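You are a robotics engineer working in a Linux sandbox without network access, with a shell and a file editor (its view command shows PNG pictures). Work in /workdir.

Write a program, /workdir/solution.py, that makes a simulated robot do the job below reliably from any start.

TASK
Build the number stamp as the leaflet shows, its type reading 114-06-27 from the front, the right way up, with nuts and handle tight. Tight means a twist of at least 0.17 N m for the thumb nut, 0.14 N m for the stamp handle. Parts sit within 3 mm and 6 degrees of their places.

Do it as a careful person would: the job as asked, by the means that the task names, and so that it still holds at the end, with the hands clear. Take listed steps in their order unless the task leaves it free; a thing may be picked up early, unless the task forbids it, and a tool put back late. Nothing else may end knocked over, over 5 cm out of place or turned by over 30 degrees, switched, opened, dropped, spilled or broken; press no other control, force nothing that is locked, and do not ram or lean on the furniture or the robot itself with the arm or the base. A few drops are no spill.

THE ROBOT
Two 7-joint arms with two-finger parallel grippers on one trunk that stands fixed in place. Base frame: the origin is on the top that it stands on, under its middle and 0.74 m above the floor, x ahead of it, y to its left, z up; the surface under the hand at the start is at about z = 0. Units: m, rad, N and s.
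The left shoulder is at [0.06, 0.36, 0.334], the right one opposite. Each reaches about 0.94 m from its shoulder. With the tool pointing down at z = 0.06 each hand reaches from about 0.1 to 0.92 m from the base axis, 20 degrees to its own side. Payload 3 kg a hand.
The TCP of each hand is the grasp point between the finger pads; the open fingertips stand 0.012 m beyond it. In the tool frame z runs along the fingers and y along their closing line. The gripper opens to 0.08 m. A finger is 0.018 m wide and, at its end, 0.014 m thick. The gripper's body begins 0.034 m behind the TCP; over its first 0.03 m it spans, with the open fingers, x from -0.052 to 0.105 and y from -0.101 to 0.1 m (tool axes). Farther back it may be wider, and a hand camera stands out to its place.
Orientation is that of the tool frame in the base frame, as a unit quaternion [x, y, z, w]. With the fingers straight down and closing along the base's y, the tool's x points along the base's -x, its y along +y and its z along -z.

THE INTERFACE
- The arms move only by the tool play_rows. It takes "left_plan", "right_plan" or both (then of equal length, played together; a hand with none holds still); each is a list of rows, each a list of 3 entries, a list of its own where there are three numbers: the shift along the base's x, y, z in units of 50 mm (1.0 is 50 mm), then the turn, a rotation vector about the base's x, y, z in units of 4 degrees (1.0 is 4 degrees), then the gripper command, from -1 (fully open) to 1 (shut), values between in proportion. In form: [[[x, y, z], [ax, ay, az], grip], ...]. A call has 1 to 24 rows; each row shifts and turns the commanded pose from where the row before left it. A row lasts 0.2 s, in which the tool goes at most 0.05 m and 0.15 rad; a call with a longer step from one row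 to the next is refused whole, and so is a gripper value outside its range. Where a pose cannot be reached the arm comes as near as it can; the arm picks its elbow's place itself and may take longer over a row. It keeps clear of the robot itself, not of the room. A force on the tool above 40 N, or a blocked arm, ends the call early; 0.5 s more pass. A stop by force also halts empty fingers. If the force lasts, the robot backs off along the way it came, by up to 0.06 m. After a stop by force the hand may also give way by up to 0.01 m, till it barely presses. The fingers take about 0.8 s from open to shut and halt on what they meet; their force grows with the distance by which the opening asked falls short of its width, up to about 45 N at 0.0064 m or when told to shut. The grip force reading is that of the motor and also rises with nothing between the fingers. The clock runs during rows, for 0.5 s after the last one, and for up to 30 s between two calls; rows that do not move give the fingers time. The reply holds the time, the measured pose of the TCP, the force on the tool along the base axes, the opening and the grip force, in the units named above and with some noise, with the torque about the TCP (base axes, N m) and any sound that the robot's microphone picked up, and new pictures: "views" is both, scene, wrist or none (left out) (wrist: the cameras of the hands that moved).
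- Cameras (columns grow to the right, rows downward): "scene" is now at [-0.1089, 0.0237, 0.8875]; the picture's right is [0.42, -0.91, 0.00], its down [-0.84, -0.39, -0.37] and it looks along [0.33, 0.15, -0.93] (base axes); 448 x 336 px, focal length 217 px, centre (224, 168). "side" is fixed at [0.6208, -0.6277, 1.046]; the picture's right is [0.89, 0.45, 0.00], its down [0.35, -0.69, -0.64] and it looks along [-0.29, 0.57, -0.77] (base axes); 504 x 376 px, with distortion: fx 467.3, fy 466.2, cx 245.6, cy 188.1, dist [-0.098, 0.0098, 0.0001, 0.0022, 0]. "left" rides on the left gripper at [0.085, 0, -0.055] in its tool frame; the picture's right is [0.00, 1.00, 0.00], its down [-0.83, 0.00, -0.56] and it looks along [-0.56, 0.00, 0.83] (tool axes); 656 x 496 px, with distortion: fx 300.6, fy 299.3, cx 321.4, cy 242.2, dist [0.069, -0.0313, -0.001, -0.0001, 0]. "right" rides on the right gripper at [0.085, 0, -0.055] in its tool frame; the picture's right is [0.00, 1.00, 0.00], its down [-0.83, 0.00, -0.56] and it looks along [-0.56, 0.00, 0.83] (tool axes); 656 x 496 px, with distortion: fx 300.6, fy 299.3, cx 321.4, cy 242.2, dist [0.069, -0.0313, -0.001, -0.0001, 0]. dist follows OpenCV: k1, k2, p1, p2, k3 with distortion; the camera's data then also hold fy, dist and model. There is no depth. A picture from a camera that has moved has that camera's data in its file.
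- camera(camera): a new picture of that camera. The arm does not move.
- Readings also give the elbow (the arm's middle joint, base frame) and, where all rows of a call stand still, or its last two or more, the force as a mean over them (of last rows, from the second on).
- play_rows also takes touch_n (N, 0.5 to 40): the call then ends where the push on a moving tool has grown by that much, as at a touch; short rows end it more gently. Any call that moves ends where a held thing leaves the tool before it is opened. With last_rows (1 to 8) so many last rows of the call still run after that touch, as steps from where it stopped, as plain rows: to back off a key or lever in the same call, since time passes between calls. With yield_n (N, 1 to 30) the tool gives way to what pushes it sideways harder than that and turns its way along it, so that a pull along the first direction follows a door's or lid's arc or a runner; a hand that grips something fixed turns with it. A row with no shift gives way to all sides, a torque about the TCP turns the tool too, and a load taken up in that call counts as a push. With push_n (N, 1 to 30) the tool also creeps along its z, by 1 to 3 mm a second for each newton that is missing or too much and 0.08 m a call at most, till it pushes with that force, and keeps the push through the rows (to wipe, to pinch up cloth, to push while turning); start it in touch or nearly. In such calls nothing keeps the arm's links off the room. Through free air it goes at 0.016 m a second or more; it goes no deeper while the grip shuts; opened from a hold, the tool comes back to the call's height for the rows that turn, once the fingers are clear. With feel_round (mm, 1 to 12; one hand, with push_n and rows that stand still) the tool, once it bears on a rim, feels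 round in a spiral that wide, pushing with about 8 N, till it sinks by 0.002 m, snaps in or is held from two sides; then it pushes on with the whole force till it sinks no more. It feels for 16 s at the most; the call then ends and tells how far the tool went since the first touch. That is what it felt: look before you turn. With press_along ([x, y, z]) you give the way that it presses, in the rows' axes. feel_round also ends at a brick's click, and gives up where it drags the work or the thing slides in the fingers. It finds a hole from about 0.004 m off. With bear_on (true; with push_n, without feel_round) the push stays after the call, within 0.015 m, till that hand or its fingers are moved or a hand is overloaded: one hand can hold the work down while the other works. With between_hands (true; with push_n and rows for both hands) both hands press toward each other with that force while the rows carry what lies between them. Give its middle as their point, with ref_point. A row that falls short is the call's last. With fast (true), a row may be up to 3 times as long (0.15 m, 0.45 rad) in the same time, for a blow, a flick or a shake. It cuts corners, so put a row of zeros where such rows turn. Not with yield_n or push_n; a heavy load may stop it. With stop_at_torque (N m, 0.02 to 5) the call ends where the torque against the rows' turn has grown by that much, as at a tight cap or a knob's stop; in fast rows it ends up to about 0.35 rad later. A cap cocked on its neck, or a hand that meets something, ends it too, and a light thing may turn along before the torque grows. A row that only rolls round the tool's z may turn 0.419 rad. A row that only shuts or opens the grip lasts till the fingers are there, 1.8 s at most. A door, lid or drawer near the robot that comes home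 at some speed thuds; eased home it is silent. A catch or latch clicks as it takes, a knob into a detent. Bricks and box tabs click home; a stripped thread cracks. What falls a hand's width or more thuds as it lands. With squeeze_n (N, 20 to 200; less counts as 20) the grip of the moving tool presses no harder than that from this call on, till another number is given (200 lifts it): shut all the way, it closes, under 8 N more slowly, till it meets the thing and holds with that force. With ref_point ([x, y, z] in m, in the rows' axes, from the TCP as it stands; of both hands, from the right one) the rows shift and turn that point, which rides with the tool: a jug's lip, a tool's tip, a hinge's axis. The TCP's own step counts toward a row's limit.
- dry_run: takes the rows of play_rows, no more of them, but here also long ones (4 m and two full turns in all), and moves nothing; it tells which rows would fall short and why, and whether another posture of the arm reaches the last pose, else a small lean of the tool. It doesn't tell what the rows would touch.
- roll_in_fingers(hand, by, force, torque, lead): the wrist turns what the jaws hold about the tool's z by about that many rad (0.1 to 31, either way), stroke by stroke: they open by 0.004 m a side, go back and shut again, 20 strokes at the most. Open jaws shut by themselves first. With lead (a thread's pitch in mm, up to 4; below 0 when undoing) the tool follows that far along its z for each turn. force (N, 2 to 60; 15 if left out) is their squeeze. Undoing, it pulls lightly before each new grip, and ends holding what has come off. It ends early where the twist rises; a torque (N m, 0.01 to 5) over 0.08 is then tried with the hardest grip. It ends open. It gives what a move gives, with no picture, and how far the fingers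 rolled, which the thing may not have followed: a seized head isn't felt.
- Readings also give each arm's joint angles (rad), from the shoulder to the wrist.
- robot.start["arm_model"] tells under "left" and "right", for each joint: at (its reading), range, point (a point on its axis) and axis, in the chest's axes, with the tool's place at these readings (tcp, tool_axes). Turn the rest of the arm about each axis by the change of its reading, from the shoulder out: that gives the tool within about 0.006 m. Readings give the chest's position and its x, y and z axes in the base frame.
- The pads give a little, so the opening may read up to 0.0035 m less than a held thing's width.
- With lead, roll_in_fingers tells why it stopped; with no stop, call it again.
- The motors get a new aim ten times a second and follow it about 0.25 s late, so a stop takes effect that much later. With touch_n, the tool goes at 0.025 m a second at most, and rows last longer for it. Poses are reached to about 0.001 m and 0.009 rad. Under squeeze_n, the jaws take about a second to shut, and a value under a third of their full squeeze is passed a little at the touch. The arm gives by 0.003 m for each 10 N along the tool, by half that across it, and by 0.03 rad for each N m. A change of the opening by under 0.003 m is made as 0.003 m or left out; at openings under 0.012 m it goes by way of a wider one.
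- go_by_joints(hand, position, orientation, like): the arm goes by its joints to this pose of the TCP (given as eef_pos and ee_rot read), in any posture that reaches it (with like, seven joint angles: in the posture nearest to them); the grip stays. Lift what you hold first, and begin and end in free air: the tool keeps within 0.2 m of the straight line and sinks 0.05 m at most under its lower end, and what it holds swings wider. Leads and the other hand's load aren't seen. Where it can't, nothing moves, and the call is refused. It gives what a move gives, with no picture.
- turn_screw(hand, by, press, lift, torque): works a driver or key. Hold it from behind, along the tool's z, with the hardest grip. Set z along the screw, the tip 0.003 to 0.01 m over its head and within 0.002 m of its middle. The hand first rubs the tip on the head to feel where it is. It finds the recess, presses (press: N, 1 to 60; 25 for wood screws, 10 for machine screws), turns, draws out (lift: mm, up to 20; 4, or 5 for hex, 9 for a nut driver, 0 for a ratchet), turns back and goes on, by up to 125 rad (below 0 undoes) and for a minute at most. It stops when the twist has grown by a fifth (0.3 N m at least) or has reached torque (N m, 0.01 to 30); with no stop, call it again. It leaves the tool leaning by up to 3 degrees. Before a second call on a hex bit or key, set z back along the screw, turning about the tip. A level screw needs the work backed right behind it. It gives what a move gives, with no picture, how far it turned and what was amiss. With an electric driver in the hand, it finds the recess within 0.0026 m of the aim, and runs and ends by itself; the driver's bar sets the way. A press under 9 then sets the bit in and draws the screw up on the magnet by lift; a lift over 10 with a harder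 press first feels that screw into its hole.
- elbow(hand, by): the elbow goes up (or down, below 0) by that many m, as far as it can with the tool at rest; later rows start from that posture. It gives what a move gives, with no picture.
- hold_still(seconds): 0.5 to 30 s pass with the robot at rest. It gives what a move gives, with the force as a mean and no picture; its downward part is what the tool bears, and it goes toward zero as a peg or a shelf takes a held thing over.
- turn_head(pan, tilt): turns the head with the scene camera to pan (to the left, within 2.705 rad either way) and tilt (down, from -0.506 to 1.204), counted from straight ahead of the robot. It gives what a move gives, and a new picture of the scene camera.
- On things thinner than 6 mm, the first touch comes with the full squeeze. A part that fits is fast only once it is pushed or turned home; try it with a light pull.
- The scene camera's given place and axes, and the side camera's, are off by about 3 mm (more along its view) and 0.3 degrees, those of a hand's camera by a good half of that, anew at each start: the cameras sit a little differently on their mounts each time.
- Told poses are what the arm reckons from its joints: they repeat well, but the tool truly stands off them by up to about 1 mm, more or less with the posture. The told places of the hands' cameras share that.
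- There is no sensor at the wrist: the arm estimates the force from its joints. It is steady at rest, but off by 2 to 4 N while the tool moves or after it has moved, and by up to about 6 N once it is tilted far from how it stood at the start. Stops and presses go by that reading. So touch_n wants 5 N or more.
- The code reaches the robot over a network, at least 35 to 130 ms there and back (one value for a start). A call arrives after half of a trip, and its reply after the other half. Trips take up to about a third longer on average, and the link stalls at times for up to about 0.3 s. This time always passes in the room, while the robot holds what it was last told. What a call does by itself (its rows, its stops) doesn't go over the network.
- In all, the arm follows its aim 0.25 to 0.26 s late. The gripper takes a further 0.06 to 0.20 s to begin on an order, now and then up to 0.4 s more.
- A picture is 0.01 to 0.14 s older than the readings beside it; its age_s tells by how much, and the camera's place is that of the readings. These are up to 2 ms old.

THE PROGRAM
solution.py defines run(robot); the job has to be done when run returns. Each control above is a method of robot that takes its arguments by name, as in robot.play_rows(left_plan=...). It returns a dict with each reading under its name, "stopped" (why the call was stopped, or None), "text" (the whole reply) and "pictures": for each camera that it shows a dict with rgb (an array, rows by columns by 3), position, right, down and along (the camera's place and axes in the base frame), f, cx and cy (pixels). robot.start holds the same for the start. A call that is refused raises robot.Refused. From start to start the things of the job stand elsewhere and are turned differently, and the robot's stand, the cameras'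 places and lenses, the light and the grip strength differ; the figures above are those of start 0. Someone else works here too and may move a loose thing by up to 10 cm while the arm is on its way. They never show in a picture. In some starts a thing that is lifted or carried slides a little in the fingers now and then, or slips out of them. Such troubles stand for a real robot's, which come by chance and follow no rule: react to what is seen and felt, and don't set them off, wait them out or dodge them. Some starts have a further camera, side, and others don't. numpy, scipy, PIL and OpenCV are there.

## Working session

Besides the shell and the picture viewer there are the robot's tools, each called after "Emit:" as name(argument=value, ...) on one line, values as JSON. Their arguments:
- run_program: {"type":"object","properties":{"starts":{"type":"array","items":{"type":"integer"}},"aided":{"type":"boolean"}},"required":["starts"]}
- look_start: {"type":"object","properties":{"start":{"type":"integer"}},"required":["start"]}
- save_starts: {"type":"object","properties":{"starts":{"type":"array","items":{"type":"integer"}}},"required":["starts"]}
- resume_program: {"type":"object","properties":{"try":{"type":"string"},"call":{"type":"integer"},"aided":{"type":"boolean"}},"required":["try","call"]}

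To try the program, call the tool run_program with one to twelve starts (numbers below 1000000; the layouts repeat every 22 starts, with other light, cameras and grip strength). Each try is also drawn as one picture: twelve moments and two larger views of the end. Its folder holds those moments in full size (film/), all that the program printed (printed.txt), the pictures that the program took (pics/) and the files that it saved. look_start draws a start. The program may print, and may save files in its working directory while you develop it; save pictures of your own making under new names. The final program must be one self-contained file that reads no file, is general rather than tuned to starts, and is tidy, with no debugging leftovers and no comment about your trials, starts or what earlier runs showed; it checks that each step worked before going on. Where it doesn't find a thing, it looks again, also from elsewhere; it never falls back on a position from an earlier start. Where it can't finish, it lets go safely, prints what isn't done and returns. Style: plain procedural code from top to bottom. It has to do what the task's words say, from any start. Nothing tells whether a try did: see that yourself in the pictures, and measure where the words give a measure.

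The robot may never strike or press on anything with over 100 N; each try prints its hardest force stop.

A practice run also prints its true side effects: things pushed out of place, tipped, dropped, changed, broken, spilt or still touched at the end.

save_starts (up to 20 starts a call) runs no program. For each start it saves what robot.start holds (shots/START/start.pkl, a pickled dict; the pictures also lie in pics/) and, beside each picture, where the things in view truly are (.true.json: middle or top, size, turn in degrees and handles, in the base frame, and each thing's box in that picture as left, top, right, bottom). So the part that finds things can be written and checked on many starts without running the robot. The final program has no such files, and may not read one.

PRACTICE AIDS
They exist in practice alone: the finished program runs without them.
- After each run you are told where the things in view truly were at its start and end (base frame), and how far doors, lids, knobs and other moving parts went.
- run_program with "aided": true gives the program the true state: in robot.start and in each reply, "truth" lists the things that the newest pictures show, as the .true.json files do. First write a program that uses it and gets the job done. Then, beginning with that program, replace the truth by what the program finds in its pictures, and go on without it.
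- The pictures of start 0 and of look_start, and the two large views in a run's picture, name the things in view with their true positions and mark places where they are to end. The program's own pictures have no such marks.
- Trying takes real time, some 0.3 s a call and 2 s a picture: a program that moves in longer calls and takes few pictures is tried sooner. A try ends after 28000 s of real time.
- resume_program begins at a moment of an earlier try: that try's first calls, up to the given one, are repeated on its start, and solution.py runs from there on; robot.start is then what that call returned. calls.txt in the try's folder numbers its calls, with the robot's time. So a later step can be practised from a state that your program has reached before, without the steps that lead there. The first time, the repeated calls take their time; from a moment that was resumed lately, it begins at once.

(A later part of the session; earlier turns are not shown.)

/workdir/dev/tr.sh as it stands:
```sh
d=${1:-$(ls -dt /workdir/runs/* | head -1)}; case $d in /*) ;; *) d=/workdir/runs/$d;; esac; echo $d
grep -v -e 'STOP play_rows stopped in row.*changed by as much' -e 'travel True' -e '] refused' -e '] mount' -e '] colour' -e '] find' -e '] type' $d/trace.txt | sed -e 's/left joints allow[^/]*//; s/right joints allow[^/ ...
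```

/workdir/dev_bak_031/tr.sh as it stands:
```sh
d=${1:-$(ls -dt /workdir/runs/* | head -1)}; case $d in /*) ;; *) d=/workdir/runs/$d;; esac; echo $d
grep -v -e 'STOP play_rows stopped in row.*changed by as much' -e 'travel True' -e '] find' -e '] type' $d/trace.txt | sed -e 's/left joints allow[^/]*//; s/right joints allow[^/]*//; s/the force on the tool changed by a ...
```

Emit:
run_program(starts=[177,186,187,188,189,190,191,192,193,194,195])

```text
start 177: the program ran to its end; ended at 1008 s after 1031 calls; force stops 0; side effects: none; picture: runs/057_start177/film.png
truly, at the start (base frame, m): stamp frame middle [0.099, -0.117, 0.023], turned -94.0 degrees; number type middle [0.259, 0.531, 0.023], turned -57.0 degrees; number type middle [0.331, 0.523, 0.023], turned -57.0 degrees; number type middle [0.262, 0.423, 0.023], turned -57.0 degrees; dash type middle [0.28, 0.6, 0.023], turned -57.0 degrees; number type middle [0.187, 0.539, 0.023], turned -57.0 degrees; number type middle [0.309, 0.454, 0.023], turned -57.0 degrees; dash type middle [0.237, 0.462, 0.023], turned -57.0 degrees; number type middle [0.306, 0.562, 0.023], turned -57.0 degrees; number type middle [0.233, 0.569, 0.023], turned -57.0 degrees; stamp cover middle [0.272, 0.03, 0.008], turned 26.0 degrees; thumb nut middle [0.366, 0.006, 0.008], turned -91.0 degrees; thumb nut middle [0.427, -0.099, 0.008], turned -114.0 degrees; stamp handle middle [0.26, -0.213, 0.018], turned -8.0 degrees; stamp leaflet middle [0.512, 0.151, 0.133], turned -92.0 degrees; spare type middle [0.356, 0.485, 0.023], turned -57.0 degrees
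truly, at the end (base frame, m): stamp frame middle [0.238, 0.2, 0.04], turned -90.0 degrees; number type middle [0.245, 0.273, 0.033], turned -89.0 degrees; number type middle [0.246, 0.254, 0.033], turned -90.0 degrees; number type middle [0.246, 0.236, 0.033], turned -90.0 degrees; dash type middle [0.246, 0.164, 0.033], turned -90.0 degrees; number type middle [0.246, 0.2, 0.033], turned -90.0 degrees; number type middle [0.246, 0.182, 0.033], turned -90.0 degrees; dash type middle [0.246, 0.218, 0.033], turned -90.0 degrees; number type middle [0.246, 0.146, 0.033], turned -90.0 degrees; number type middle [0.246, 0.128, 0.033], turned -90.0 degrees; stamp cover middle [0.245, 0.201, 0.058], turned 90.0 degrees; thumb nut middle [0.246, 0.1, 0.064], turned 84.0 degrees; thumb nut middle [0.245, 0.3, 0.064], turned -158.0 degrees; stamp handle middle [0.245, 0.201, 0.078], turned -74.0 degrees
The stamp is built and reads 114-06-27.

start 186: the program ran to its end; ended at 900 s after 748 calls; force stops 0; side effects: none; picture: runs/057_start186/film.png
truly, at the start (base frame, m): stamp frame middle [0.328, -0.046, 0.023], turned -72.0 degrees; number type middle [0.313, 0.285, 0.023], turned -80.0 degrees; number type middle [0.376, 0.249, 0.023], turned -80.0 degrees; number type middle [0.274, 0.185, 0.023], turned -80.0 degrees; dash type middle [0.361, 0.34, 0.023], turned -80.0 degrees; number type middle [0.25, 0.321, 0.023], turned -80.0 degrees; number type middle [0.329, 0.195, 0.023], turned -80.0 degrees; dash type middle [0.266, 0.231, 0.023], turned -80.0 degrees; number type middle [0.369, 0.295, 0.023], turned -80.0 degrees; number type middle [0.306, 0.331, 0.023], turned -80.0 degrees; stamp cover middle [0.137, -0.153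, 0.008], turned 97.0 degrees; thumb nut middle [0.428, -0.142, 0.008], turned 8.0 degrees; thumb nut middle [0.391, -0.263, 0.008], turned -125.0 degrees; stamp handle middle [0.469, -0.24, 0.018], turned -78.0 degrees; stamp leaflet middle [0.58, 0.035, 0.133], turned -86.0 degrees; spare type middle [0.384, 0.204, 0.023], turned -80.0 degrees
truly, at the end (base frame, m): stamp frame middle [0.238, -0.001, 0.04], turned -90.0 degrees; number type middle [0.245, 0.072, 0.033], turned -90.0 degrees; number type middle [0.245, 0.054, 0.033], turned -90.0 degrees; number type middle [0.245, 0.036, 0.033], turned -90.0 degrees; dash type middle [0.245, -0.036, 0.033], turned -90.0 degrees; number type middle [0.245, 0.0, 0.033], turned -90.0 degrees; number type middle [0.245, -0.018, 0.033], turned -90.0 degrees; dash type middle [0.245, 0.018, 0.033], turned -90.0 degrees; number type middle [0.245, -0.054, 0.033], turned -90.0 degrees; number type middle [0.246, -0.072, 0.033], turned -89.0 degrees; stamp cover middle [0.245, 0.0, 0.058], turned 90.0 degrees; thumb nut middle [0.244, 0.099, 0.064], turned -177.0 degrees; thumb nut middle [0.245, -0.101, 0.064], turned -14.0 degrees; stamp handle middle [0.245, 0.0, 0.078], turned -85.0 degrees
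The stamp is built and reads 114-06-27.

start 187: the program ran to its end; ended at 966 s after 765 calls; force stops 0; side effects: none; picture: runs/057_start187/film.png
truly, at the start (base frame, m): stamp frame middle [0.184, -0.245, 0.023], turned 96.0 degrees; number type middle [0.263, 0.294, 0.023], turned -74.0 degrees; number type middle [0.329, 0.265, 0.023], turned -74.0 degrees; number type middle [0.235, 0.19, 0.023], turned -74.0 degrees; dash type middle [0.304, 0.353, 0.023], turned -74.0 degrees; number type middle [0.196, 0.322, 0.023], turned -74.0 degrees; number type middle [0.288, 0.205, 0.023], turned -74.0 degrees; dash type middle [0.222, 0.234, 0.023], turned -74.0 degrees; number type middle [0.316, 0.309, 0.023], turned -74.0 degrees; number type middle [0.25, 0.338, 0.023], turned -74.0 degrees; stamp cover middle [0.3, -0.294, 0.02], turned -79.0 degrees; thumb nut middle [0.375, -0.114, 0.008], turned 68.0 degrees; thumb nut middle [0.404, -0.235, 0.008], turned -79.0 degrees; stamp handle middle [0.398, -0.313, 0.018], turned 28.0 degrees; stamp leaflet middle [0.573, -0.047, 0.133], turned -90.0 degrees; spare type middle [0.342, 0.221, 0.023], turned -74.0 degrees
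truly, at the end (base frame, m): stamp frame middle [0.238, 0.0, 0.04], turned -90.0 degrees; number type middle [0.244, 0.073, 0.033], turned -90.0 degrees; number type middle [0.245, 0.055, 0.033], turned -90.0 degrees; number type middle [0.245, 0.037, 0.033], turned -89.0 degrees; dash type middle [0.246, -0.036, 0.033], turned -90.0 degrees; number type middle [0.245, 0.0, 0.033], turned -90.0 degrees; number type middle [0.245, -0.018, 0.033], turned -90.0 degrees; dash type middle [0.245, 0.018, 0.033], turned -90.0 degrees; number type middle [0.246, -0.054, 0.033], turned -90.0 degrees; number type middle [0.246, -0.072, 0.033], turned -90.0 degrees; stamp cover middle [0.244, 0.0, 0.058], turned -90.0 degrees; thumb nut middle [0.244, 0.1, 0.064], turned -114.0 degrees; thumb nut middle [0.246, -0.1, 0.064], turned 34.0 degrees; stamp handle middle [0.244, 0.0, 0.078], turned 0.0 degrees
The stamp is built and reads 114-06-27.

start 188: the program ran to its end; ended at 1080 s after 909 calls; force stops 3, the hardest at 40 N; side effects: none; picture: runs/057_start188/film.png
truly, at the start (base frame, m): stamp frame middle [0.119, -0.09, 0.023], turned 92.0 degrees; number type middle [0.334, 0.402, 0.023], turned -93.0 degrees; number type middle [0.387, 0.353, 0.023], turned -93.0 degrees; number type middle [0.273, 0.314, 0.023], turned -93.0 degrees; dash type middle [0.393, 0.445, 0.023], turned -93.0 degrees; number type middle [0.281, 0.452, 0.023], turned -93.0 degrees; number type middle [0.329, 0.31, 0.023], turned -93.0 degrees; dash type middle [0.276, 0.36, 0.023], turned -93.0 degrees; number type middle [0.39, 0.399, 0.023], turned -93.0 degrees; number type middle [0.337, 0.448, 0.023], turned -93.0 degrees; stamp cover middle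 [0.432, -0.295, 0.008], turned -86.0 degrees; thumb nut middle [0.32, 0.021, 0.008], turned -85.0 degrees; thumb nut middle [0.337, -0.088, 0.008], turned 146.0 degrees; stamp handle middle [0.302, -0.343, 0.018], turned 105.0 degrees; stamp leaflet middle [0.552, 0.147, 0.133], turned -91.0 degrees; spare type middle [0.278, 0.406, 0.023], turned -93.0 degrees
truly, at the end (base frame, m): stamp frame middle [0.238, 0.099, 0.04], turned -90.0 degrees; number type middle [0.244, 0.171, 0.033], turned -90.0 degrees; number type middle [0.244, 0.153, 0.033], turned -90.0 degrees; number type middle [0.244, 0.135, 0.033], turned -90.0 degrees; dash type middle [0.245, 0.063, 0.033], turned -90.0 degrees; number type middle [0.245, 0.099, 0.033], turned -90.0 degrees; number type middle [0.245, 0.081, 0.033], turned -90.0 degrees; dash type middle [0.245, 0.117, 0.033], turned -90.0 degrees; number type middle [0.245, 0.045, 0.033], turned -90.0 degrees; number type middle [0.245, 0.027, 0.033], turned -90.0 degrees; stamp cover middle [0.245, 0.099, 0.058], turned 90.0 degrees; thumb nut middle [0.245, -0.001, 0.064], turned -138.0 degrees; thumb nut middle [0.245, 0.199, 0.064], turned -27.0 degrees; stamp handle middle [0.245, 0.099, 0.078], turned 119.0 degrees
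The stamp is built and reads 114-06-27.

start 189: the program ran to its end; ended at 1031 s after 772 calls; force stops 0; side effects: none; picture: runs/057_start189/film.png
truly, at the start (base frame, m): stamp frame middle [0.32, -0.519, 0.023], turned -179.0 degrees; number type middle [0.347, 0.094, 0.023], turned -71.0 degrees; number type middle [0.415, 0.068, 0.023], turned -71.0 degrees; number type middle [0.323, -0.011, 0.023], turned -71.0 degrees; dash type middle [0.385, 0.156, 0.023], turned -71.0 degrees; number type middle [0.279, 0.12, 0.023], turned -71.0 degrees; number type middle [0.376, 0.007, 0.023], turned -71.0 degrees; dash type middle [0.309, 0.032, 0.023], turned -71.0 degrees; number type middle [0.4, 0.112, 0.023], turned -71.0 degrees; number type middle [0.332, 0.138, 0.023], turned -71.0 degrees; stamp cover middle [0.43, -0.313, 0.008], turned -97.0 degrees; thumb nut middle [0.299, -0.25, 0.008], turned 76.0 degrees; thumb nut middle [0.366, -0.272, 0.008], turned -54.0 degrees; stamp handle middle [0.36, -0.394, 0.018], turned -62.0 degrees; stamp leaflet middle [0.581, -0.205, 0.133], turned -92.0 degrees; cover rest middle [0.29, -0.39, 0.006], turned -90.0 degrees
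truly, at the end (base frame, m): stamp frame middle [0.238, -0.1, 0.04], turned -90.0 degrees; number type middle [0.245, -0.028, 0.033], turned -90.0 degrees; number type middle [0.245, -0.046, 0.033], turned -90.0 degrees; number type middle [0.245, -0.064, 0.033], turned -90.0 degrees; dash type middle [0.245, -0.136, 0.033], turned -90.0 degrees; number type middle [0.245, -0.1, 0.033], turned -91.0 degrees; number type middle [0.245, -0.118, 0.033], turned -90.0 degrees; dash type middle [0.245, -0.082, 0.033], turned -90.0 degrees; number type middle [0.245, -0.154, 0.033], turned -90.0 degrees; number type middle [0.245, -0.172, 0.033], turned -90.0 degrees; stamp cover middle [0.246, -0.1, 0.058], turned -90.0 degrees; thumb nut middle [0.245, -0.2, 0.064], turned -95.0 degrees; thumb nut middle [0.245, 0.0, 0.064], turned -28.0 degrees; stamp handle middle [0.246, -0.1, 0.078], turned -92.0 degrees
The stamp is built and reads 114-06-27.

start 190: the program ran to its end; ended at 911 s after 722 calls; force stops 0; side effects: none; picture: runs/057_start190/film.png
truly, at the start (base frame, m): stamp frame middle [0.132, -0.158, 0.023], turned 134.0 degrees; number type middle [0.306, 0.417, 0.023], turned -68.0 degrees; number type middle [0.375, 0.395, 0.023], turned -68.0 degrees; number type middle [0.288, 0.31, 0.023], turned -68.0 degrees; dash type middle [0.341, 0.48, 0.023], turned -68.0 degrees; number type middle [0.237, 0.439, 0.023], turned -68.0 degrees; number type middle [0.34, 0.331, 0.023], turned -68.0 degrees; dash type middle [0.271, 0.353, 0.023], turned -68.0 degrees; number type middle [0.358, 0.437, 0.023], turned -68.0 degrees; number type middle [0.289, 0.459, 0.023], turned -68.0 degrees; stamp cover middle [0.304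, -0.132, 0.02], turned -89.0 degrees; thumb nut middle [0.4, 0.029, 0.008], turned 36.0 degrees; thumb nut middle [0.409, -0.023, 0.008], turned 1.0 degrees; stamp handle middle [0.461, -0.142, 0.018], turned -128.0 degrees; stamp leaflet middle [0.589, 0.162, 0.133], turned -93.0 degrees; spare type middle [0.392, 0.352, 0.023], turned -68.0 degrees
truly, at the end (base frame, m): stamp frame middle [0.238, 0.099, 0.04], turned -90.0 degrees; number type middle [0.244, 0.171, 0.033], turned -90.0 degrees; number type middle [0.244, 0.153, 0.033], turned -90.0 degrees; number type middle [0.244, 0.135, 0.033], turned -90.0 degrees; dash type middle [0.244, 0.063, 0.033], turned -90.0 degrees; number type middle [0.244, 0.099, 0.033], turned -90.0 degrees; number type middle [0.244, 0.082, 0.033], turned -90.0 degrees; dash type middle [0.244, 0.117, 0.033], turned -90.0 degrees; number type middle [0.244, 0.045, 0.033], turned -90.0 degrees; number type middle [0.244, 0.028, 0.033], turned -90.0 degrees; stamp cover middle [0.245, 0.1, 0.058], turned -90.0 degrees; thumb nut middle [0.245, -0.001, 0.064], turned 143.0 degrees; thumb nut middle [0.244, 0.199, 0.064], turned -161.0 degrees; stamp handle middle [0.245, 0.1, 0.078], turned -155.0 degrees
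The stamp is built and reads 114-06-27.

start 191: the program ran to its end; ended at 1119 s after 849 calls; force stops 1, the hardest at 40 N; side effects: none; picture: runs/057_start191/film.png
truly, at the start (base frame, m): stamp frame middle [0.485, -0.458, 0.023], turned 70.0 degrees; number type middle [0.353, 0.191, 0.023], turned -107.0 degrees; number type middle [0.394, 0.131, 0.023], turned -107.0 degrees; number type middle [0.273, 0.119, 0.023], turned -107.0 degrees; dash type middle [0.42, 0.219, 0.023], turned -107.0 degrees; number type middle [0.313, 0.251, 0.023], turned -107.0 degrees; number type middle [0.327, 0.103, 0.023], turned -107.0 degrees; dash type middle [0.286, 0.163, 0.023], turned -107.0 degrees; number type middle [0.407, 0.175, 0.023], turned -107.0 degrees; number type middle [0.366, 0.235, 0.023], turned -107.0 degrees; stamp cover middle [0.226, -0.204, 0.012], turned 177.0 degrees; thumb nut middle [0.442, -0.14, 0.008], turned 116.0 degrees; thumb nut middle [0.359, -0.321, 0.008], turned -99.0 degrees; stamp handle middle [0.343, -0.462, 0.018], turned -154.0 degrees; stamp leaflet middle [0.591, 0.019, 0.133], turned -88.0 degrees; spare type middle [0.381, 0.087, 0.023], turned -107.0 degrees
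truly, at the end (base frame, m): stamp frame middle [0.238, -0.051, 0.04], turned -90.0 degrees; number type middle [0.245, 0.021, 0.033], turned -90.0 degrees; number type middle [0.244, 0.003, 0.033], turned -90.0 degrees; number type middle [0.245, -0.014, 0.033], turned -89.0 degrees; dash type middle [0.245, -0.087, 0.033], turned -90.0 degrees; number type middle [0.245, -0.051, 0.033], turned -90.0 degrees; number type middle [0.245, -0.069, 0.033], turned -89.0 degrees; dash type middle [0.245, -0.033, 0.033], turned -90.0 degrees; number type middle [0.245, -0.105, 0.033], turned -90.0 degrees; number type middle [0.245, -0.123, 0.033], turned -89.0 degrees; stamp cover middle [0.245, -0.051, 0.058], turned -90.0 degrees; thumb nut middle [0.244, 0.05, 0.064], turned -67.0 degrees; thumb nut middle [0.246, -0.15, 0.064], turned 9.0 degrees; stamp handle middle [0.245, -0.051, 0.078], turned 163.0 degrees
The stamp is built and reads 114-06-27.

start 192: the program ran to its end; ended at 879 s after 692 calls; force stops 0; side effects: none; picture: runs/057_start192/film.png
truly, at the start (base frame, m): stamp frame middle [0.035, -0.154, 0.023], turned 171.0 degrees; number type middle [0.294, 0.246, 0.023], turned -70.0 degrees; number type middle [0.362, 0.221, 0.023], turned -70.0 degrees; number type middle [0.272, 0.14, 0.023], turned -70.0 degrees; dash type middle [0.331, 0.308, 0.023], turned -70.0 degrees; number type middle [0.225, 0.27, 0.023], turned -70.0 degrees; number type middle [0.325, 0.159, 0.023], turned -70.0 degrees; dash type middle [0.257, 0.184, 0.023], turned -70.0 degrees; number type middle [0.346, 0.265, 0.023], turned -70.0 degrees; number type middle [0.278, 0.289, 0.023], turned -70.0 degrees; stamp cover middle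 [0.344, -0.023, 0.008], turned -85.0 degrees; thumb nut middle [0.271, -0.118, 0.008], turned -105.0 degrees; thumb nut middle [0.309, -0.236, 0.008], turned -76.0 degrees; stamp handle middle [0.281, -0.382, 0.018], turned 1.0 degrees; stamp leaflet middle [0.534, 0.027, 0.133], turned -92.0 degrees; spare type middle [0.377, 0.178, 0.023], turned -70.0 degrees
truly, at the end (base frame, m): stamp frame middle [0.188, 0.05, 0.04], turned -90.0 degrees; number type middle [0.194, 0.123, 0.033], turned -90.0 degrees; number type middle [0.194, 0.105, 0.033], turned -90.0 degrees; number type middle [0.194, 0.087, 0.033], turned -90.0 degrees; dash type middle [0.195, 0.015, 0.033], turned -90.0 degrees; number type middle [0.195, 0.051, 0.033], turned -90.0 degrees; number type middle [0.195, 0.033, 0.033], turned -90.0 degrees; dash type middle [0.195, 0.069, 0.033], turned -89.0 degrees; number type middle [0.195, -0.003, 0.033], turned -90.0 degrees; number type middle [0.196, -0.021, 0.033], turned -90.0 degrees; stamp cover middle [0.195, 0.051, 0.058], turned -90.0 degrees; thumb nut middle [0.194, 0.151, 0.064], turned 89.0 degrees; thumb nut middle [0.196, -0.049, 0.064], turned 37.0 degrees; stamp handle middle [0.195, 0.051, 0.078], turned -26.0 degrees
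The stamp is built and reads 114-06-27.

start 193: the program ran to its end; ended at 1464 s after 1109 calls; force stops 6, the hardest at 54 N; side effects: none; picture: runs/057_start193/film.png
truly, at the start (base frame, m): stamp frame middle [0.378, -0.035, 0.023], turned 116.0 degrees; number type middle [0.257, 0.336, 0.023], turned -97.0 degrees; number type middle [0.307, 0.284, 0.023], turned -97.0 degrees; number type middle [0.19, 0.252, 0.023], turned -97.0 degrees; dash type middle [0.318, 0.375, 0.023], turned -97.0 degrees; number type middle [0.207, 0.389, 0.023], turned -97.0 degrees; number type middle [0.246, 0.245, 0.023], turned -97.0 degrees; dash type middle [0.196, 0.297, 0.023], turned -97.0 degrees; number type middle [0.312, 0.329, 0.023], turned -97.0 degrees; number type middle [0.262, 0.382, 0.023], turned -97.0 degrees; stamp cover middle [0.183, -0.179, 0.015], turned -99.0 degrees; thumb nut middle [0.431, -0.19, 0.008], turned -76.0 degrees; thumb nut middle [0.402, -0.241, 0.008], turned -108.0 degrees; stamp handle middle [0.411, -0.322, 0.018], turned -147.0 degrees; stamp leaflet middle [0.594, 0.058, 0.133], turned -87.0 degrees; spare type middle [0.301, 0.238, 0.023], turned -97.0 degrees
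truly, at the end (base frame, m): stamp frame middle [0.238, 0.0, 0.04], turned -90.0 degrees; number type middle [0.244, 0.072, 0.033], turned -90.0 degrees; number type middle [0.244, 0.054, 0.033], turned -90.0 degrees; number type middle [0.245, 0.036, 0.033], turned -90.0 degrees; dash type middle [0.245, -0.036, 0.033], turned -89.0 degrees; number type middle [0.245, 0.0, 0.033], turned -89.0 degrees; number type middle [0.245, -0.018, 0.033], turned -89.0 degrees; dash type middle [0.245, 0.018, 0.033], turned -89.0 degrees; number type middle [0.245, -0.054, 0.033], turned -90.0 degrees; number type middle [0.245, -0.072, 0.033], turned -90.0 degrees; stamp cover middle [0.245, -0.001, 0.058], turned -90.0 degrees; thumb nut middle [0.245, 0.1, 0.064], turned 92.0 degrees; thumb nut middle [0.245, -0.1, 0.064], turned 9.0 degrees; stamp handle middle [0.245, -0.001, 0.078], turned -135.0 degrees
The stamp is built and reads 114-06-27.

start 194: the program ran to its end; ended at 953 s after 794 calls; force stops 0; side effects: none; picture: runs/057_start194/film.png
truly, at the start (base frame, m): stamp frame middle [0.208, -0.19, 0.023], turned -90.0 degrees; number type middle [0.299, 0.402, 0.023], turned -104.0 degrees; number type middle [0.341, 0.344, 0.023], turned -104.0 degrees; number type middle [0.221, 0.327, 0.023], turned -104.0 degrees; dash type middle [0.364, 0.433, 0.023], turned -104.0 degrees; number type middle [0.256, 0.461, 0.023], turned -104.0 degrees; number type middle [0.276, 0.313, 0.023], turned -104.0 degrees; dash type middle [0.233, 0.372, 0.023], turned -104.0 degrees; number type middle [0.353, 0.388, 0.023], turned -104.0 degrees; number type middle [0.31, 0.447, 0.023], turned -104.0 degrees; stamp cover middle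 [0.133, -0.086, 0.008], turned -100.0 degrees; thumb nut middle [0.334, -0.012, 0.008], turned -61.0 degrees; thumb nut middle [0.424, -0.036, 0.008], turned -67.0 degrees; stamp handle middle [0.231, -0.381, 0.018], turned -145.0 degrees; stamp leaflet middle [0.581, 0.164, 0.133], turned -84.0 degrees; spare type middle [0.287, 0.358, 0.023], turned -104.0 degrees
truly, at the end (base frame, m): stamp frame middle [0.238, 0.099, 0.04], turned -90.0 degrees; number type middle [0.244, 0.172, 0.033], turned -89.0 degrees; number type middle [0.244, 0.154, 0.033], turned -90.0 degrees; number type middle [0.244, 0.136, 0.033], turned -90.0 degrees; dash type middle [0.245, 0.064, 0.033], turned -90.0 degrees; number type middle [0.244, 0.1, 0.033], turned -90.0 degrees; number type middle [0.244, 0.082, 0.033], turned -90.0 degrees; dash type middle [0.244, 0.118, 0.033], turned -90.0 degrees; number type middle [0.245, 0.046, 0.033], turned -90.0 degrees; number type middle [0.245, 0.028, 0.033], turned -90.0 degrees; stamp cover middle [0.246, 0.1, 0.058], turned -90.0 degrees; thumb nut middle [0.245, -0.001, 0.064], turned 60.0 degrees; thumb nut middle [0.245, 0.199, 0.064], turned 113.0 degrees; stamp handle middle [0.246, 0.1, 0.078], turned -173.0 degrees
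The stamp is built and reads 114-06-27.

start 195: the program ran to its end; ended at 1048 s after 805 calls; force stops 0; side effects: none; picture: runs/057_start195/film.png
truly, at the start (base frame, m): stamp frame middle [0.132, -0.176, 0.023], turned 95.0 degrees; number type middle [0.267, 0.316, 0.023], turned -103.0 degrees; number type middle [0.311, 0.259, 0.023], turned -103.0 degrees; number type middle [0.191, 0.239, 0.023], turned -103.0 degrees; dash type middle [0.332, 0.348, 0.023], turned -103.0 degrees; number type middle [0.223, 0.374, 0.023], turned -103.0 degrees; number type middle [0.246, 0.227, 0.023], turned -103.0 degrees; dash type middle [0.202, 0.284, 0.023], turned -103.0 degrees; number type middle [0.321, 0.304, 0.023], turned -103.0 degrees; number type middle [0.277, 0.361, 0.023], turned -103.0 degrees; stamp cover middle [0.233, -0.267, 0.02], turned 83.0 degrees; thumb nut middle [0.43, -0.15, 0.008], turned 138.0 degrees; thumb nut middle [0.327, -0.177, 0.008], turned 130.0 degrees; stamp handle middle [0.446, -0.232, 0.018], turned -31.0 degrees; stamp leaflet middle [0.586, -0.111, 0.133], turned -92.0 degrees; spare type middle [0.256, 0.271, 0.023], turned -103.0 degrees
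truly, at the end (base frame, m): stamp frame middle [0.238, -0.001, 0.04], turned -90.0 degrees; number type middle [0.245, 0.071, 0.033], turned -89.0 degrees; number type middle [0.245, 0.053, 0.033], turned -90.0 degrees; number type middle [0.245, 0.035, 0.033], turned -90.0 degrees; dash type middle [0.245, -0.037, 0.033], turned -90.0 degrees; number type middle [0.245, -0.001, 0.033], turned -90.0 degrees; number type middle [0.245, -0.019, 0.033], turned -90.0 degrees; dash type middle [0.245, 0.017, 0.033], turned -90.0 degrees; number type middle [0.245, -0.055, 0.033], turned -90.0 degrees; number type middle [0.245, -0.073, 0.033], turned -90.0 degrees; stamp cover middle [0.245, -0.001, 0.058], turned 90.0 degrees; thumb nut middle [0.244, 0.099, 0.064], turned -59.0 degrees; thumb nut middle [0.245, -0.101, 0.064], turned -111.0 degrees; stamp handle middle [0.245, -0.001, 0.078], turned -58.0 degrees
The stamp is built and reads 114-06-27.
```

```bash
cd /workdir; for s in 188 191 193; do echo "== $s"; sh dev/tr.sh 057_start$s | grep -n -B3 -A2 "FORCESTOP" | cut -c1-520; done
```

```text
== 188
163-[428 458] err [-0.08 -0.21 15.28] [0.05 0.38 -0.31]
164-[429 458] probe 0 -1 -0.01
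165-[431 459] STOP play_rows stopped in row 4 (left hand): the force on the tool passed its limit at 40 N (the readings are from after the stop); the commanded pose is now the measured one
166:[431 459] FORCESTOP play_rows stops so far: 1, the hardest at 40 N ['<genexpr>', 'deliver', 'bring', 'insert', 'sink', 'glide', 'call'] {'left_plan': (8, [[np.float64(0.0007156175707407187), np.float64(4.452840786606238e-05), np.float64(-0.039459083310644766)], [np.float64(0.013602255963369557), np.float64(0.001869709853092193), np.float64(-0.006900858299086928)], 1.0]), 'touch_n': 7} [('left', [0.2434, 0.0282, 0.0644], [-1.6, 0.4, -0.5], 0.0192), ('right', [0.3106, -0.3596, 0.7229], [-0.2, -0.3, 1.3], 0.0303)]
167-[431 460] down [243.4 28.2 64.4] F [-1.6 0.4 -0.5] M [-0.18, -0.13, -0.09] open 19.2 grip 37.6 | / stops so far: 1, the hardest at 40 N / stopped in row 4 (left hand): the force on the tool passed its limit at 40 N (the readings are from after the stop); the commanded pose is now the measured one
168-[431 460] err [-0.29 -0.12 15.58] [-0.43 -0.23 0.15]
--
177-[440 470] err [0.91 -0.31 16.08] [-0.19 0.34 0.18]
178-[441 470] probe 1 -1 -0.01
179-[443 471] STOP play_rows stopped in row 4 (left hand): the force on the tool passed its limit at 40 N (the readings are from after the stop); the commanded pose is now the measured one
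180:[443 471] FORCESTOP play_rows stops so far: 2, the hardest at 40 N ['<genexpr>', 'deliver', 'bring', 'insert', 'sink', 'glide', 'call'] {'left_plan': (8, [[np.float64(-0.0017924926904662186), np.float64(-0.0017054584368319593), np.float64(-0.03970908331064479)], [np.float64(-0.011827015299562937), np.float64(0.0031170307878832593), np.float64(0.005734224454361856)], 1.0]), 'touch_n': 7} [('left', [0.2439, 0.028, 0.0643], [-0.7, 1.5, 0.0], 0.0194), ('right', [0.3107, -0.3596, 0.7229], [0.4, -0.3, -0.8], 0.0303)]
181-[443 473] down [243.9 28. 64.3] F [-0.7 1.5 0.] M [-0.21, -0.03, -0.02] open 19.4 grip 38.1 | / stops so far: 2, the hardest at 40 N / stopped in row 4 (left hand): the force on the tool passed its limit at 40 N (the readings are from after the stop); the commanded pose is now the measured one
182-[443 473] err [0.22 0.68 15.48] [-0.11 -0.27 -0.25]
--
221-[482 515] err [-0.08 0.39 15.58] [0.06 0.21 -0.37]
222-[486 518] slid? 0.47 0.63 [4.61 -0.61 -1.47] 8.68
223-[489 520] STOP play_rows stopped in row 9 (left hand): the force on the tool passed its limit at 40 N (the readings are from after the stop); the commanded pose is now the measured one
224:[489 520] FORCESTOP play_rows stops so far: 3, the hardest at 40 N ['set_type', 'fill', '<genexpr>', 'deliver', 'set_down', 'glide', 'call'] {'left_plan': (9, [[np.float64(0.0027887155675350387), np.float64(0.0017662593936717663), np.float64(-0.03685383200108423)], [np.float64(0.0006724419257089225), np.float64(0.006700585343586749), np.float64(-0.005299882123918173)], 1.0]), 'touch_n': 6} [('left', [0.3802, 0.1008, 0.0332], [-1.4, 0.2, -1.7], 0.0192), ('right', [0.3107, -0.3596, 0.7229], [-0.6, -0.8, -1.0], 0.
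225-[491 525] ===== type 4 7 direct right 0.83 [1. -0. -0. 0. -0. -1. 0. 0. -0. 0. -1. 31.] 36 30 [380.06 99.85 0.]
226-[502 538] at grasp [0.07 -0.27 -0.6] [-0.08 -0.08 -0.01]
== 191
56-[299 332] err [0.24 -0.37 17.] [0.07 0.19 -0.08]
57-[300 333] probe 0 -1 0
58-[302 333] STOP play_rows stopped in row 6 (left hand): the force on the tool passed its limit at 40 N (the readings are from after the stop); the commanded pose is now the measured one
59:[302 333] FORCESTOP play_rows stops so far: 1, the hardest at 40 N ['<genexpr>', 'deliver', 'bring', 'insert', 'sink', 'glide', 'call'] {'left_plan': (8, [[np.float64(-0.001095899131514031), np.float64(-6.808991836084743e-05), np.float64(-0.03951041880772385)], [np.float64(0.002909623293975115), np.float64(0.00935898397002753), np.float64(0.002607287995908014)], 1.0]), 'touch_n': 7} [('left', [0.2452, -0.0868, 0.0582], [0.2, 0.1, 0.9], 0.0195), ('right', [0.3111, -0.3598, 0.722], [0.9, -1.2, 1.3], 0.0294)]
60-[302 335] down [245.2 -86.8 58.2] F [0.2 0.1 0.9] M [0.15, 0.09, 0.07] open 19.5 grip 20.5 | / stops so far: 1, the hardest at 40 N / stopped in row 6 (left hand): the force on the tool passed its limit at 40 N (the readings are from after the stop); the commanded pose is now the measured one
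61-[302 335] err [0.34 0.03 13.] [-0.09 -0.3 -0.08]
== 193
77-[388 558] err [-0.75 0.18 16.63] [-0.55 -0.03 0.11]
78-[389 559] probe 1 -1 0
79-[391 560] STOP play_rows stopped in row 4 (right hand): the force on the tool passed its limit at 53 N (the readings are from after the stop); the commanded pose is now the measured one
80:[391 560] FORCESTOP play_rows stops so far: 1, the hardest at 53 N ['<genexpr>', 'deliver', 'bring', 'insert', 'sink', 'glide', 'call'] {'right_plan': (9, [[np.float64(8.692482314554836e-05), np.float64(-0.0006048980592724718), np.float64(-0.03584709178691273)], [np.float64(0.001713138765522233), np.float64(0.000948827723644135), np.float64(-0.0008643836254986909)], 1.0]), 'touch_n': 7} [('left', [0.3103, 0.3589, 0.7218], [0.8, -1.3, -2.6], 0.0303), ('right', [0.2446, -0.0207, 0.0627], [-0.9, -1.5, -0.2], 0.0194
81-[391 561] down [244.6 -20.7 62.7] F [-0.9 -1.5 -0.2] M [0.07, -0.25, -0.1] open 19.4 grip 35.6 | / stops so far: 1, the hardest at 53 N / stopped in row 4 (right hand): the force on the tool passed its limit at 53 N (the readings are from after the stop); the commanded pose is now the measured one
82-[391 561] err [0.66 -0.03 16.93] [-0.06 -0.03 -0.05]
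83-[392 562] probe 1 1 0
84-[394 563] STOP play_rows stopped in row 3 (right hand): the force on the tool passed its limit at 54 N (the readings are from after the stop); the commanded pose is now the measured one
85:[394 563] FORCESTOP play_rows stops so far: 2, the hardest at 54 N ['<genexpr>', 'deliver', 'bring', 'insert', 'sink', 'glide', 'call'] {'right_plan': (8, [[np.float64(-0.00015225549753267843), np.float64(0.0002980599468508771), np.float64(-0.03982797826027678)], [np.float64(0.0019272811112125122), np.float64(0.001067431189099652), np.float64(-0.0009724315786860272)], 1.0]), 'touch_n': 7} [('left', [0.3102, 0.3589, 0.7218], [0.8, -1.4, -2.7], 0.0303), ('right', [0.2462, -0.0214, 0.0623], [-0.5, -0.4, 0.6], 0.019
86-[394 564] down [246.2 -21.4 62.3] F [-0.5 -0.4 0.6] M [-0.1, -0.27, -0.12] open 19.4 grip 35.7 | / stops so far: 2, the hardest at 54 N / stopped in row 3 (right hand): the force on the tool passed its limit at 54 N (the readings are from after the stop); the commanded pose is now the measured one
87-[394 564] err [0.26 -0.72 16.53] [-0.06 -0.03 0.03]
--
90-[397 568] err [0.25 -0.42 12.43] [-0.06 -0.03 0.03]
91-[398 569] probe 2 0 0
92-[400 570] STOP play_rows stopped in row 3 (right hand): the force on the tool passed its limit at 43 N (the readings are from after the stop); the commanded pose is now the measured one
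93:[400 570] FORCESTOP play_rows stops so far: 3, the hardest at 54 N ['<genexpr>', 'deliver', 'bring', 'insert', 'sink', 'glide', 'call'] {'right_plan': (8, [[np.float64(-0.001162947403980752), np.float64(0.0005587977768703744), np.float64(-0.03957797826027683)], [np.float64(0.01452629160220811), np.float64(-0.016701987265461044), np.float64(0.0016021731121925243)], 1.0]), 'touch_n': 7} [('left', [0.3103, 0.3588, 0.7218], [1.9, -2.4, -3.1], 0.0303), ('right', [0.2452, -0.0218, 0.0628], [-0.9, -1.4, 0.4], 0.0194)]
94-[400 571] down [245.2 -21.8 62.8] F [-0.9 -1.4 0.4] M [0.03, -0.21, 0.15] open 19.4 grip 36.3 | / stops so far: 3, the hardest at 54 N / stopped in row 3 (right hand): the force on the tool passed its limit at 43 N (the readings are from after the stop); the commanded pose is now the measured one
95-[400 571] err [0.27 -0.12 17.03] [-0.38 0.45 0.11]
--
127-[436 615] err [1.37 0.25 16.05] [0.25 0.05 -0.19]
128-[437 616] probe 2 0 0.01
129-[439 617] STOP play_rows stopped in row 5 (right hand): the force on the tool passed its limit at 40 N (the readings are from after the stop); the commanded pose is now the measured one
130:[439 617] FORCESTOP play_rows stops so far: 4, the hardest at 54 N ['<genexpr>', 'deliver', 'bring', 'insert', 'sink', 'glide', 'call'] {'right_plan': (8, [[np.float64(-0.001717814020122077), np.float64(-0.0013831304015912772), np.float64(-0.039627414739236394)], [np.float64(0.0075438098002803804), np.float64(0.009737847811976914), np.float64(-0.005867736670420332)], 1.0]), 'touch_n': 7} [('left', [0.3103, 0.3588, 0.7218], [1.7, -2.7, -2.5], 0.0303), ('right', [0.2458, -0.0221, 0.0591], [-0.2, -1.0, -0.7], 0.01
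131-[439 619] down [245.8 -22.1 59.1] F [-0.2 -1. -0.7] M [0.05, -0.09, -0.15] open 19.4 grip 36.1 | / stops so far: 4, the hardest at 54 N / stopped in row 5 (right hand): the force on the tool passed its limit at 40 N (the readings are from after the stop); the commanded pose is now the measured one
132-[439 619] err [0.59 0.35 13.35] [-0.24 -0.31 0.19]
--
147-[454 637] err [0.08 0.24 13.45] [0.16 -0.19 -0.29]
148-[455 638] probe 0 2 0.01
149-[457 639] STOP play_rows stopped in row 5 (right hand): the force on the tool passed its limit at 40 N (the readings are from after the stop); the commanded pose is now the measured one
150:[457 639] FORCESTOP play_rows stops so far: 5, the hardest at 54 N ['<genexpr>', 'deliver', 'bring', 'insert', 'sink', 'glide', 'call'] {'right_plan': (8, [[np.float64(-0.0019458589898145107), np.float64(0.0015948177373077766), np.float64(-0.03812741473923637)], [np.float64(-0.007808237222806271), np.float64(-0.015267695777200354), np.float64(-0.010635325069525662)], 1.0]), 'touch_n': 7} [('left', [0.3103, 0.3589, 0.7218], [1.7, -2.9, -2.7], 0.0303), ('right', [0.2473, -0.0203, 0.0592], [-1.7, -1.7, 0.0], 0.019
151-[457 641] down [247.3 -20.3 59.2] F [-1.7 -1.7 0.] M [0.19, -0.17, 0.02] open 19.4 grip 35.8 | / stops so far: 5, the hardest at 54 N / stopped in row 5 (right hand): the force on the tool passed its limit at 40 N (the readings are from after the stop); the commanded pose is now the measured one
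152-[457 641] err [0.08 0.16 13.45] [0. 0.09 0.22]
--
186-[496 687] err [0.12 -1.42 6.88] [0.04 -0.1 -0.08]
187-[497 688] probe 1 -1 -0.01
188-[499 689] STOP play_rows stopped in row 5 (right hand): the force on the tool passed its limit at 40 N (the readings are from after the stop); the commanded pose is now the measured one
189:[499 689] FORCESTOP play_rows stops so far: 6, the hardest at 54 N ['<genexpr>', 'deliver', 'bring', 'insert', 'sink', 'glide', 'call'] {'right_plan': (8, [[np.float64(0.0009372116045292955), np.float64(0.00030617005318307023), np.float64(-0.03920632792455411)], [np.float64(-0.0038846268495263694), np.float64(0.0003405156124388768), np.float64(0.004854250415032751)], 1.0]), 'touch_n': 7} [('left', [0.3103, 0.3589, 0.7218], [1.4, -1.7, -2.4], 0.0303), ('right', [0.2433, -0.0206, 0.0593], [-2.2, -2.1, 1.1], 0.019
190-[499 691] down [243.3 -20.6 59.3] F [-2.2 -2.1 1.1] M [0.24, -0.24, 0.08] open 19.4 grip 36.2 | / stops so far: 6, the hardest at 54 N / stopped in row 5 (right hand): the force on the tool passed its limit at 40 N (the readings are from after the stop); the commanded pose is now the measured one
191-[499 691] err [0.03 0.38 13.78] [-0.04 -0.04 0.17]
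```

```bash
cd /workdir; for s in 177 186 187 188 189 190 191 192 193 194 195; do echo "== $s: $(grep -c LOST runs/057_start$s/trace.txt) lost"; sh dev/tr.sh 057_start$s | grep -e "LOST" -e "screwed" -e "no plan" -e "bad grip" -e "seated .* False" -e "can't" | cut -c1-110; done
```

```text
== 177: 0 lost
[794 725] screwed nut 1 True 0.8 0.89 True
[905 876] screwed nut 2 True 0.95 0.83 True
[1011 1002] screwed handle True 1.57 0.87 True
== 186: 0 lost
[510 603] screwed nut 1 True 0.67 0.9 True
[624 764] screwed nut 2 True 1.21 0.82 True
[731 894] screwed handle True 0.53 0.87 True
== 187: 1 lost
[498 617] screwed nut 1 True 0.23 0.9 True
[514 639] LOST nut 2 0.0 [405.7 -234.8 80.7]
[644 832] screwed nut 2 True 0.63 0.93 True
[750 960] screwed handle True 0.18 0.86 True
== 188: 1 lost
[656 735] screwed nut 1 True 0.94 0.9 True
[672 755] LOST nut 2 0.0 [317.4 20.3 61.9]
[798 950] screwed nut 2 True -0.01 0.83 True
[901 1075] screwed handle True 0.96 0.89 True
== 189: 0 lost
[450 538] screwed nut 1 False 1.3 0.84 True
[489 609] screwed nut 1 True 0.74 0.83 True
[489 609] no plan nut 2 [1. 0. 0. 606.06 0. 1. 0. -445.84 0. 0. 1. 0.]
[659 896] screwed nut 2 True 0.43 0.86 True
[765 1026] screwed handle True -0.31 0.83 True
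== 190: 0 lost
[480 610] screwed nut 1 True 1.35 0.83 True
[594 774] screwed nut 2 True 0.04 0.88 True
[700 904] screwed handle True 0.59 0.86 True
== 191: 0 lost
[521 612] screwed nut 1 False 0.64 0.92 True
[553 664] screwed nut 1 True 0.37 0.78 True
[667 852] screwed nut 2 False -0.08 0.93 True
[692 919] screwed nut 2 True 0.19 0.81 True
[836 1112] screwed handle True 1.03 0.9 True
== 192: 0 lost
[464 562] screwed nut 1 True 1.27 0.9 True
[579 738] screwed nut 2 True 1.07 0.8 True
[682 873] screwed handle True 0.96 0.83 True
== 193: 1 lost
[55 90] LOST frame 0.0 [372.3 -36.5 79.7]
[861 1156] screwed nut 1 True 1.06 0.94 True
[975 1323] screwed nut 2 True 0.31 0.87 True
[1081 1459] screwed handle True 1.12 0.86 True
== 194: 0 lost
[502 614] screwed nut 1 True 1.07 0.85 True
[616 774] screwed nut 2 True -0.06 0.86 True
[763 948] screwed handle True -0.35 0.92 True
== 195: 1 lost
[56 92] LOST frame 0.0 [124.2 -179. 86.6]
[570 749] screwed nut 1 True 1.11 0.88 True
[684 914] screwed nut 2 True -0.07 0.88 True
[791 1042] screwed handle True -0.31 0.85 True
```

```bash
cd /workdir; sh dev/tr.sh 057_start188 | grep -v -e FORCESTOP -e "] down" -e STOP | sed -n '20,140p' | cut -c1-130 | awk '/=====/ || /slid/ || /seated/ || /LOST/ || /at grasp/ {print; next} /err/ {e=e" "$6; next} /probe/ {n++; next} {print} END {print n, e}' | cut -c1-400; echo; sh dev/tr.sh 057_start191 | grep -v -e FORCESTOP -e "] down" -e STOP | sed -n '28,62p' | cut -c1-130; echo;  sh dev/tr.sh 057_start193 | grep -v -e FORCESTOP -e "] down" -e STOP -e probe -e "] err" | sed -n '18,50p' | cut -c1-150
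```

```text
[145 173] ===== type 2 - direct left 3.67 [-0.98 0. 0.17 0. 0. 1. 0. 0. -0.17 0. -0.98 32.38] 36 26 [276.9 358.6 5.]
[156 190] at grasp [-0.2 -0. 0.12] [0.03 0.37 0.09]
[172 206] seated type 2 True - 0.91
[172 206] ===== type 0 0 direct left 3.41 [-1. 0. 0. 0. 0. 1. 0. 0. -0. 0. -1. 31.] 36 30 [282.15 450.62 5.]
[181 215] at grasp [0.33 -0.33 -0.6] [-0.09 -0.24 -0.1]
[199 234] seated type 0 True 0 0.92
[199 234] ===== type 7 6 direct right 1.19 [1. -0. -0. 0. -0. -1. 0. 0. -0. 0. -1. 31.] 36 30 [330.51 308.58 5.]
[211 250] at grasp [0.01 0.1 0.] [0.09 0.24 0.15]
[227 267] seated type 7 True 6 0.91
[227 267] ===== type 8 - direct left 1.63 [-1. 0. 0. 0. 0. 1. 0. 0. -0. 0. -1. 31.] 36 30 [394.25 443.67 5.]
[238 282] at grasp [0.38 0.05 0.3] [-0.32 0.01 -0.41]
[247 291] slid? 0.48 0.98 [-0.48 0.05 2.4] 1.14
[254 299] seated type 8 True - 0.89
[254 299] ===== type 9 2 direct left 1.61 [-1. 0. 0. 0. 0. 1. 0. 0. -0. 0. -1. 31.] 36 30 [390.15 397.56 5.]
[262 307] at grasp [0.6 -0.81 -1.] [-0.41 -0.23 -0.14]
[286 327] seated type 9 True 2 0.92
[286 327] ===== type 4 7 direct left 2.54 [-0.98 0. 0.17 0. 0. 1. 0. 0. -0.17 0. -0.98 32.38] 36 26 [338.27 446.93 5.]
[294 337] at grasp [0.23 0.19 -0.28] [-0.14 0.22 -0.03]
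[300 344] slid? 0.43 0.75 [4.05 0.11 0.18] 7.16
[311 350] slid? 0.66 0.92 [-4.41 0.05 1.8] 8.2
[346 382] slid? 0.64 0.8 [-1.87 0.06 0.42] 3.02
[349 383] slid? 0.64 0.8 [-1.66 0.13 0.98] 2.73
46  -0.34] -0.43] -0.31] -0.66] 12.21] -0.6] 16.81] 16.2] 16.5] 16.3] 16.2] 16.2] 16.1] 16.1] 16.1] 16.1] 16.2] 15.8] 16.32] 16.22] 16.02] 16.12] 15.92] 15.92] 16.02] 15.82] 15.62] 15.82] 15.72] 15.42] 16.02] 15.22] 15.12] 15.32] 15.22] 15.22] 15.12] 15.12] 15.02] 15.48] 15.58] 15.28] 15.58] 15.68] 15.58] 16.08] 15.48] 15.48] 16.08] 15.58] 15.98] 15.88] 15.38]

[211 240] seated type 0 True 0 0.95
[211 240] ===== type 7 6 direct left 0.88 [-1. 0. 0. 0. 0. 1. 0. 0. -0. 0. -1. 31.] 36 30 [328.17 103.08 5.]
[222 254] at grasp [0.32 -0.03 0.4] [0.05 0.32 0.06]
[234 265] err [0.58 -0.53 12.17] [-0.2 0.33 0.43]
[243 272] err [0.09 -0.01 -0.25] [-0.14 0.18 -0.1]
[246 275] seated type 7 True 6 0.9
[246 275] ===== type 8 - relay 0->0 left 0.88 [-0.98 0. -0.17 0. 0. 1. 0. 0. 0.17 0. -0.98 32.38] 36 36 [420. 219. 5.]
[254 288] at grasp [0.16 0.72 0.32] [0.1 -0.4 0.1]
[265 301] ===== type 8 - direct left 0.73 [-1. 0. 0. 0. 0. 1. 0. 0. -0. 0. -1. 31.] 36 30 [380.13 -20.24 0.]
[273 307] at grasp [-0.43 0.28 -0.9] [0.08 0.08 0.16]
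[285 318] err [0.23 -0.12 11.89] [-0.02 0.02 -0.27]
[293 323] err [-0.16 -0.77 13.1] [-0.25 -0.14 -0.08]
[294 324] probe -1 0 0
[296 328] err [-0.06 0.13 3.1] [0.15 -0.22 -0.08]
[297 329] probe 1 0 0
[299 332] err [0.24 -0.37 17.] [0.07 0.19 -0.08]
[300 333] probe 0 -1 0
[302 335] err [0.34 0.03 13.] [-0.09 -0.3 -0.08]
[303 336] probe 0 1 0
[305 339] err [-0.46 -0.47 12.9] [0.07 0.19 -0.08]
[306 340] probe -1 -1 0
[309 345] err [-0.16 -0.37 -0.1] [0.07 0.02 -0.08]
[312 348] seated type 8 True - 0.89
[312 348] ===== type 9 2 direct left 0.82 [-1. 0. 0. 0. 0. 1. 0. 0. -0. 0. -1. 31.] 36 30 [407.87 174.76 5.]
[320 356] at grasp [0.04 0.02 0.4] [-0.07 0.09 0.05]
[333 370] err [0.1 -0.13 -0.38] [0.19 0.02 -0.16]
[336 373] seated type 9 True 2 0.91
[336 373] ===== type 4 7 direct left 1.31 [-1. 0. 0. 0. 0. 1. 0. 0. -0. 0. -1. 31.] 36 30 [366.88 234.96 5.]
[344 381] at grasp [0.08 -0.24 0.7] [-0.09 -0.07 -0.28]
[357 395] err [-0.41 -0.52 0.33] [0.02 -0.09 -0.31]
[360 397] seated type 4 True 7 0.94
[360 397] CHECKPOINT type
[360 397] ===== cover None relay 18->0 left 5.83 [1. -0. -0. 0. -0. -1. 0. 0. -0. 0. -1. 20.8] 22 22 [226.09 -201.48 5.61]
[371 410] at grasp [0.44 0.59 0.29] [-0.05 0.1 0.26]
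[383 425] ===== cover None direct left 0.54 [1. -0. -0. 0. -0. -1. 0. 0. -0. 0. -1. 12.5] 46 46 [360.18 -100.55 0.]

[145 248] at grasp [0.31 0.59 -0.4] [-0.32 0.16 -0.]
[161 264] seated type 5 True 1 0.93
[161 264] ===== type 10 1 direct right 1.63 [-1. 0. 0. 0. 0. 1. 0. 0. -0. 0. -1. 31.] 36 30 [306.93 283.57 5.]
[170 276] at grasp [-0.28 -0.21 0.] [-0.25 -0.07 -0.04]
[186 293] seated type 10 True 1 0.9
[186 293] ===== type 3 4 relay 0->0 right 3.55 [0. 1. -0. 0. 0.98 -0. -0.17 0. -0.17 0. -0.98 32.38] 30 30 [190.88 251.66 5.]
[195 308] at grasp [0.16 0.02 0.42] [0.36 -0.14 0.49]
[207 323] ===== type 3 4 direct right 0.69 [1. -0. -0. 0. -0. -1. 0. 0. -0. 0. -1. 31.] 36 30 [359.7 0.34 0.]
[215 332] at grasp [0.32 0.33 -0.1] [0.41 0.08 -0.22]
[231 348] seated type 3 True 4 0.92
[231 348] ===== type 2 - relay 0->0 right 5.07 [0. 1. -0. 0. 0.98 -0. -0.17 0. -0.17 0. -0.98 32.38] 30 30 [195.99 297.35 5.]
[236 358] out of reach
[236 358] ===== type 2 - relay 0->0 left 5.56 [0. 1. -0. 0. 0.94 -0. -0.34 0. -0.34 0. -0.94 33.35] 30 30 [195.07 297.28 5.]
[247 380] at grasp [0.09 0.57 0.35] [-0.05 -0.03 0.15]
[256 391] slid? 0.56 0.77 [5.64 -0.45 1.62] 8.28
[261 398] ===== type 2 - direct right 0.76 [1. -0. -0. 0. -0. -1. 0. 0. -0. 0. -1. 31.] 36 30 [360.07 0.06 0.]
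[272 415] at grasp [0.77 0.16 -0.2] [0.11 0.03 -0.1]
[288 434] seated type 2 True - 0.97
[288 434] ===== type 0 0 relay 0->0 left 5.53 [0. 1. -0. 0. 0.94 -0. -0.34 0. -0.34 0. -0.94 33.35] 30 30 [208.18 388.17 5.]
[300 455] at grasp [0. 0.84 1.05] [-0.26 0.2 0.11]
[314 477] ===== type 0 0 direct left 0.74 [-1. 0. 0. 0. 0. 1. 0. 0. -0. 0. -1. 31.] 36 30 [360.23 -0.99 0.]
[322 487] at grasp [0.37 -0.27 0.2] [0. 0. 0.11]
[338 503] seated type 0 True 0 0.91
[338 503] ===== type 7 6 direct right 2.28 [-1. 0. 0. 0. 0. 1. 0. 0. -0. 0. -1. 31.] 36 30 [247.14 245.16 5.]
[350 522] at grasp [0.26 0.75 -0.1] [-0.32 0.02 -0.29]
[402 573] slid? 0.64 0.89 [-5.63 0.06 -0.34] 10.98
[405 574] slid? 0.69 0.86 [4.48 -0.01 0.05] 8.14
[474 660] slid? 0.64 0.82 [4.46 -0.01 0.22] 8.42
[542 744] slid? 0.61 0.94 [4.25 0.08 0.13] 2.01
[547 752] ===== type 7 6 direct left 0.7 [-1. 0. 0. 0. 0. 1. 0. 0. -0. 0. -1. 31.] 36 30 [359.9 0.41 0.]
[559 770] at grasp [-0.5 -0.33 0.1] [-0.24 0.08 -0.42]
[575 786] seated type 7 True 6 0.88
[575 786] ===== type 8 - direct left 2.59 [-1. 0. 0. 0. 0. 1. 0. 0. -0. 0. -1. 31.] 36 30 [318.32 374.79 5.]
```

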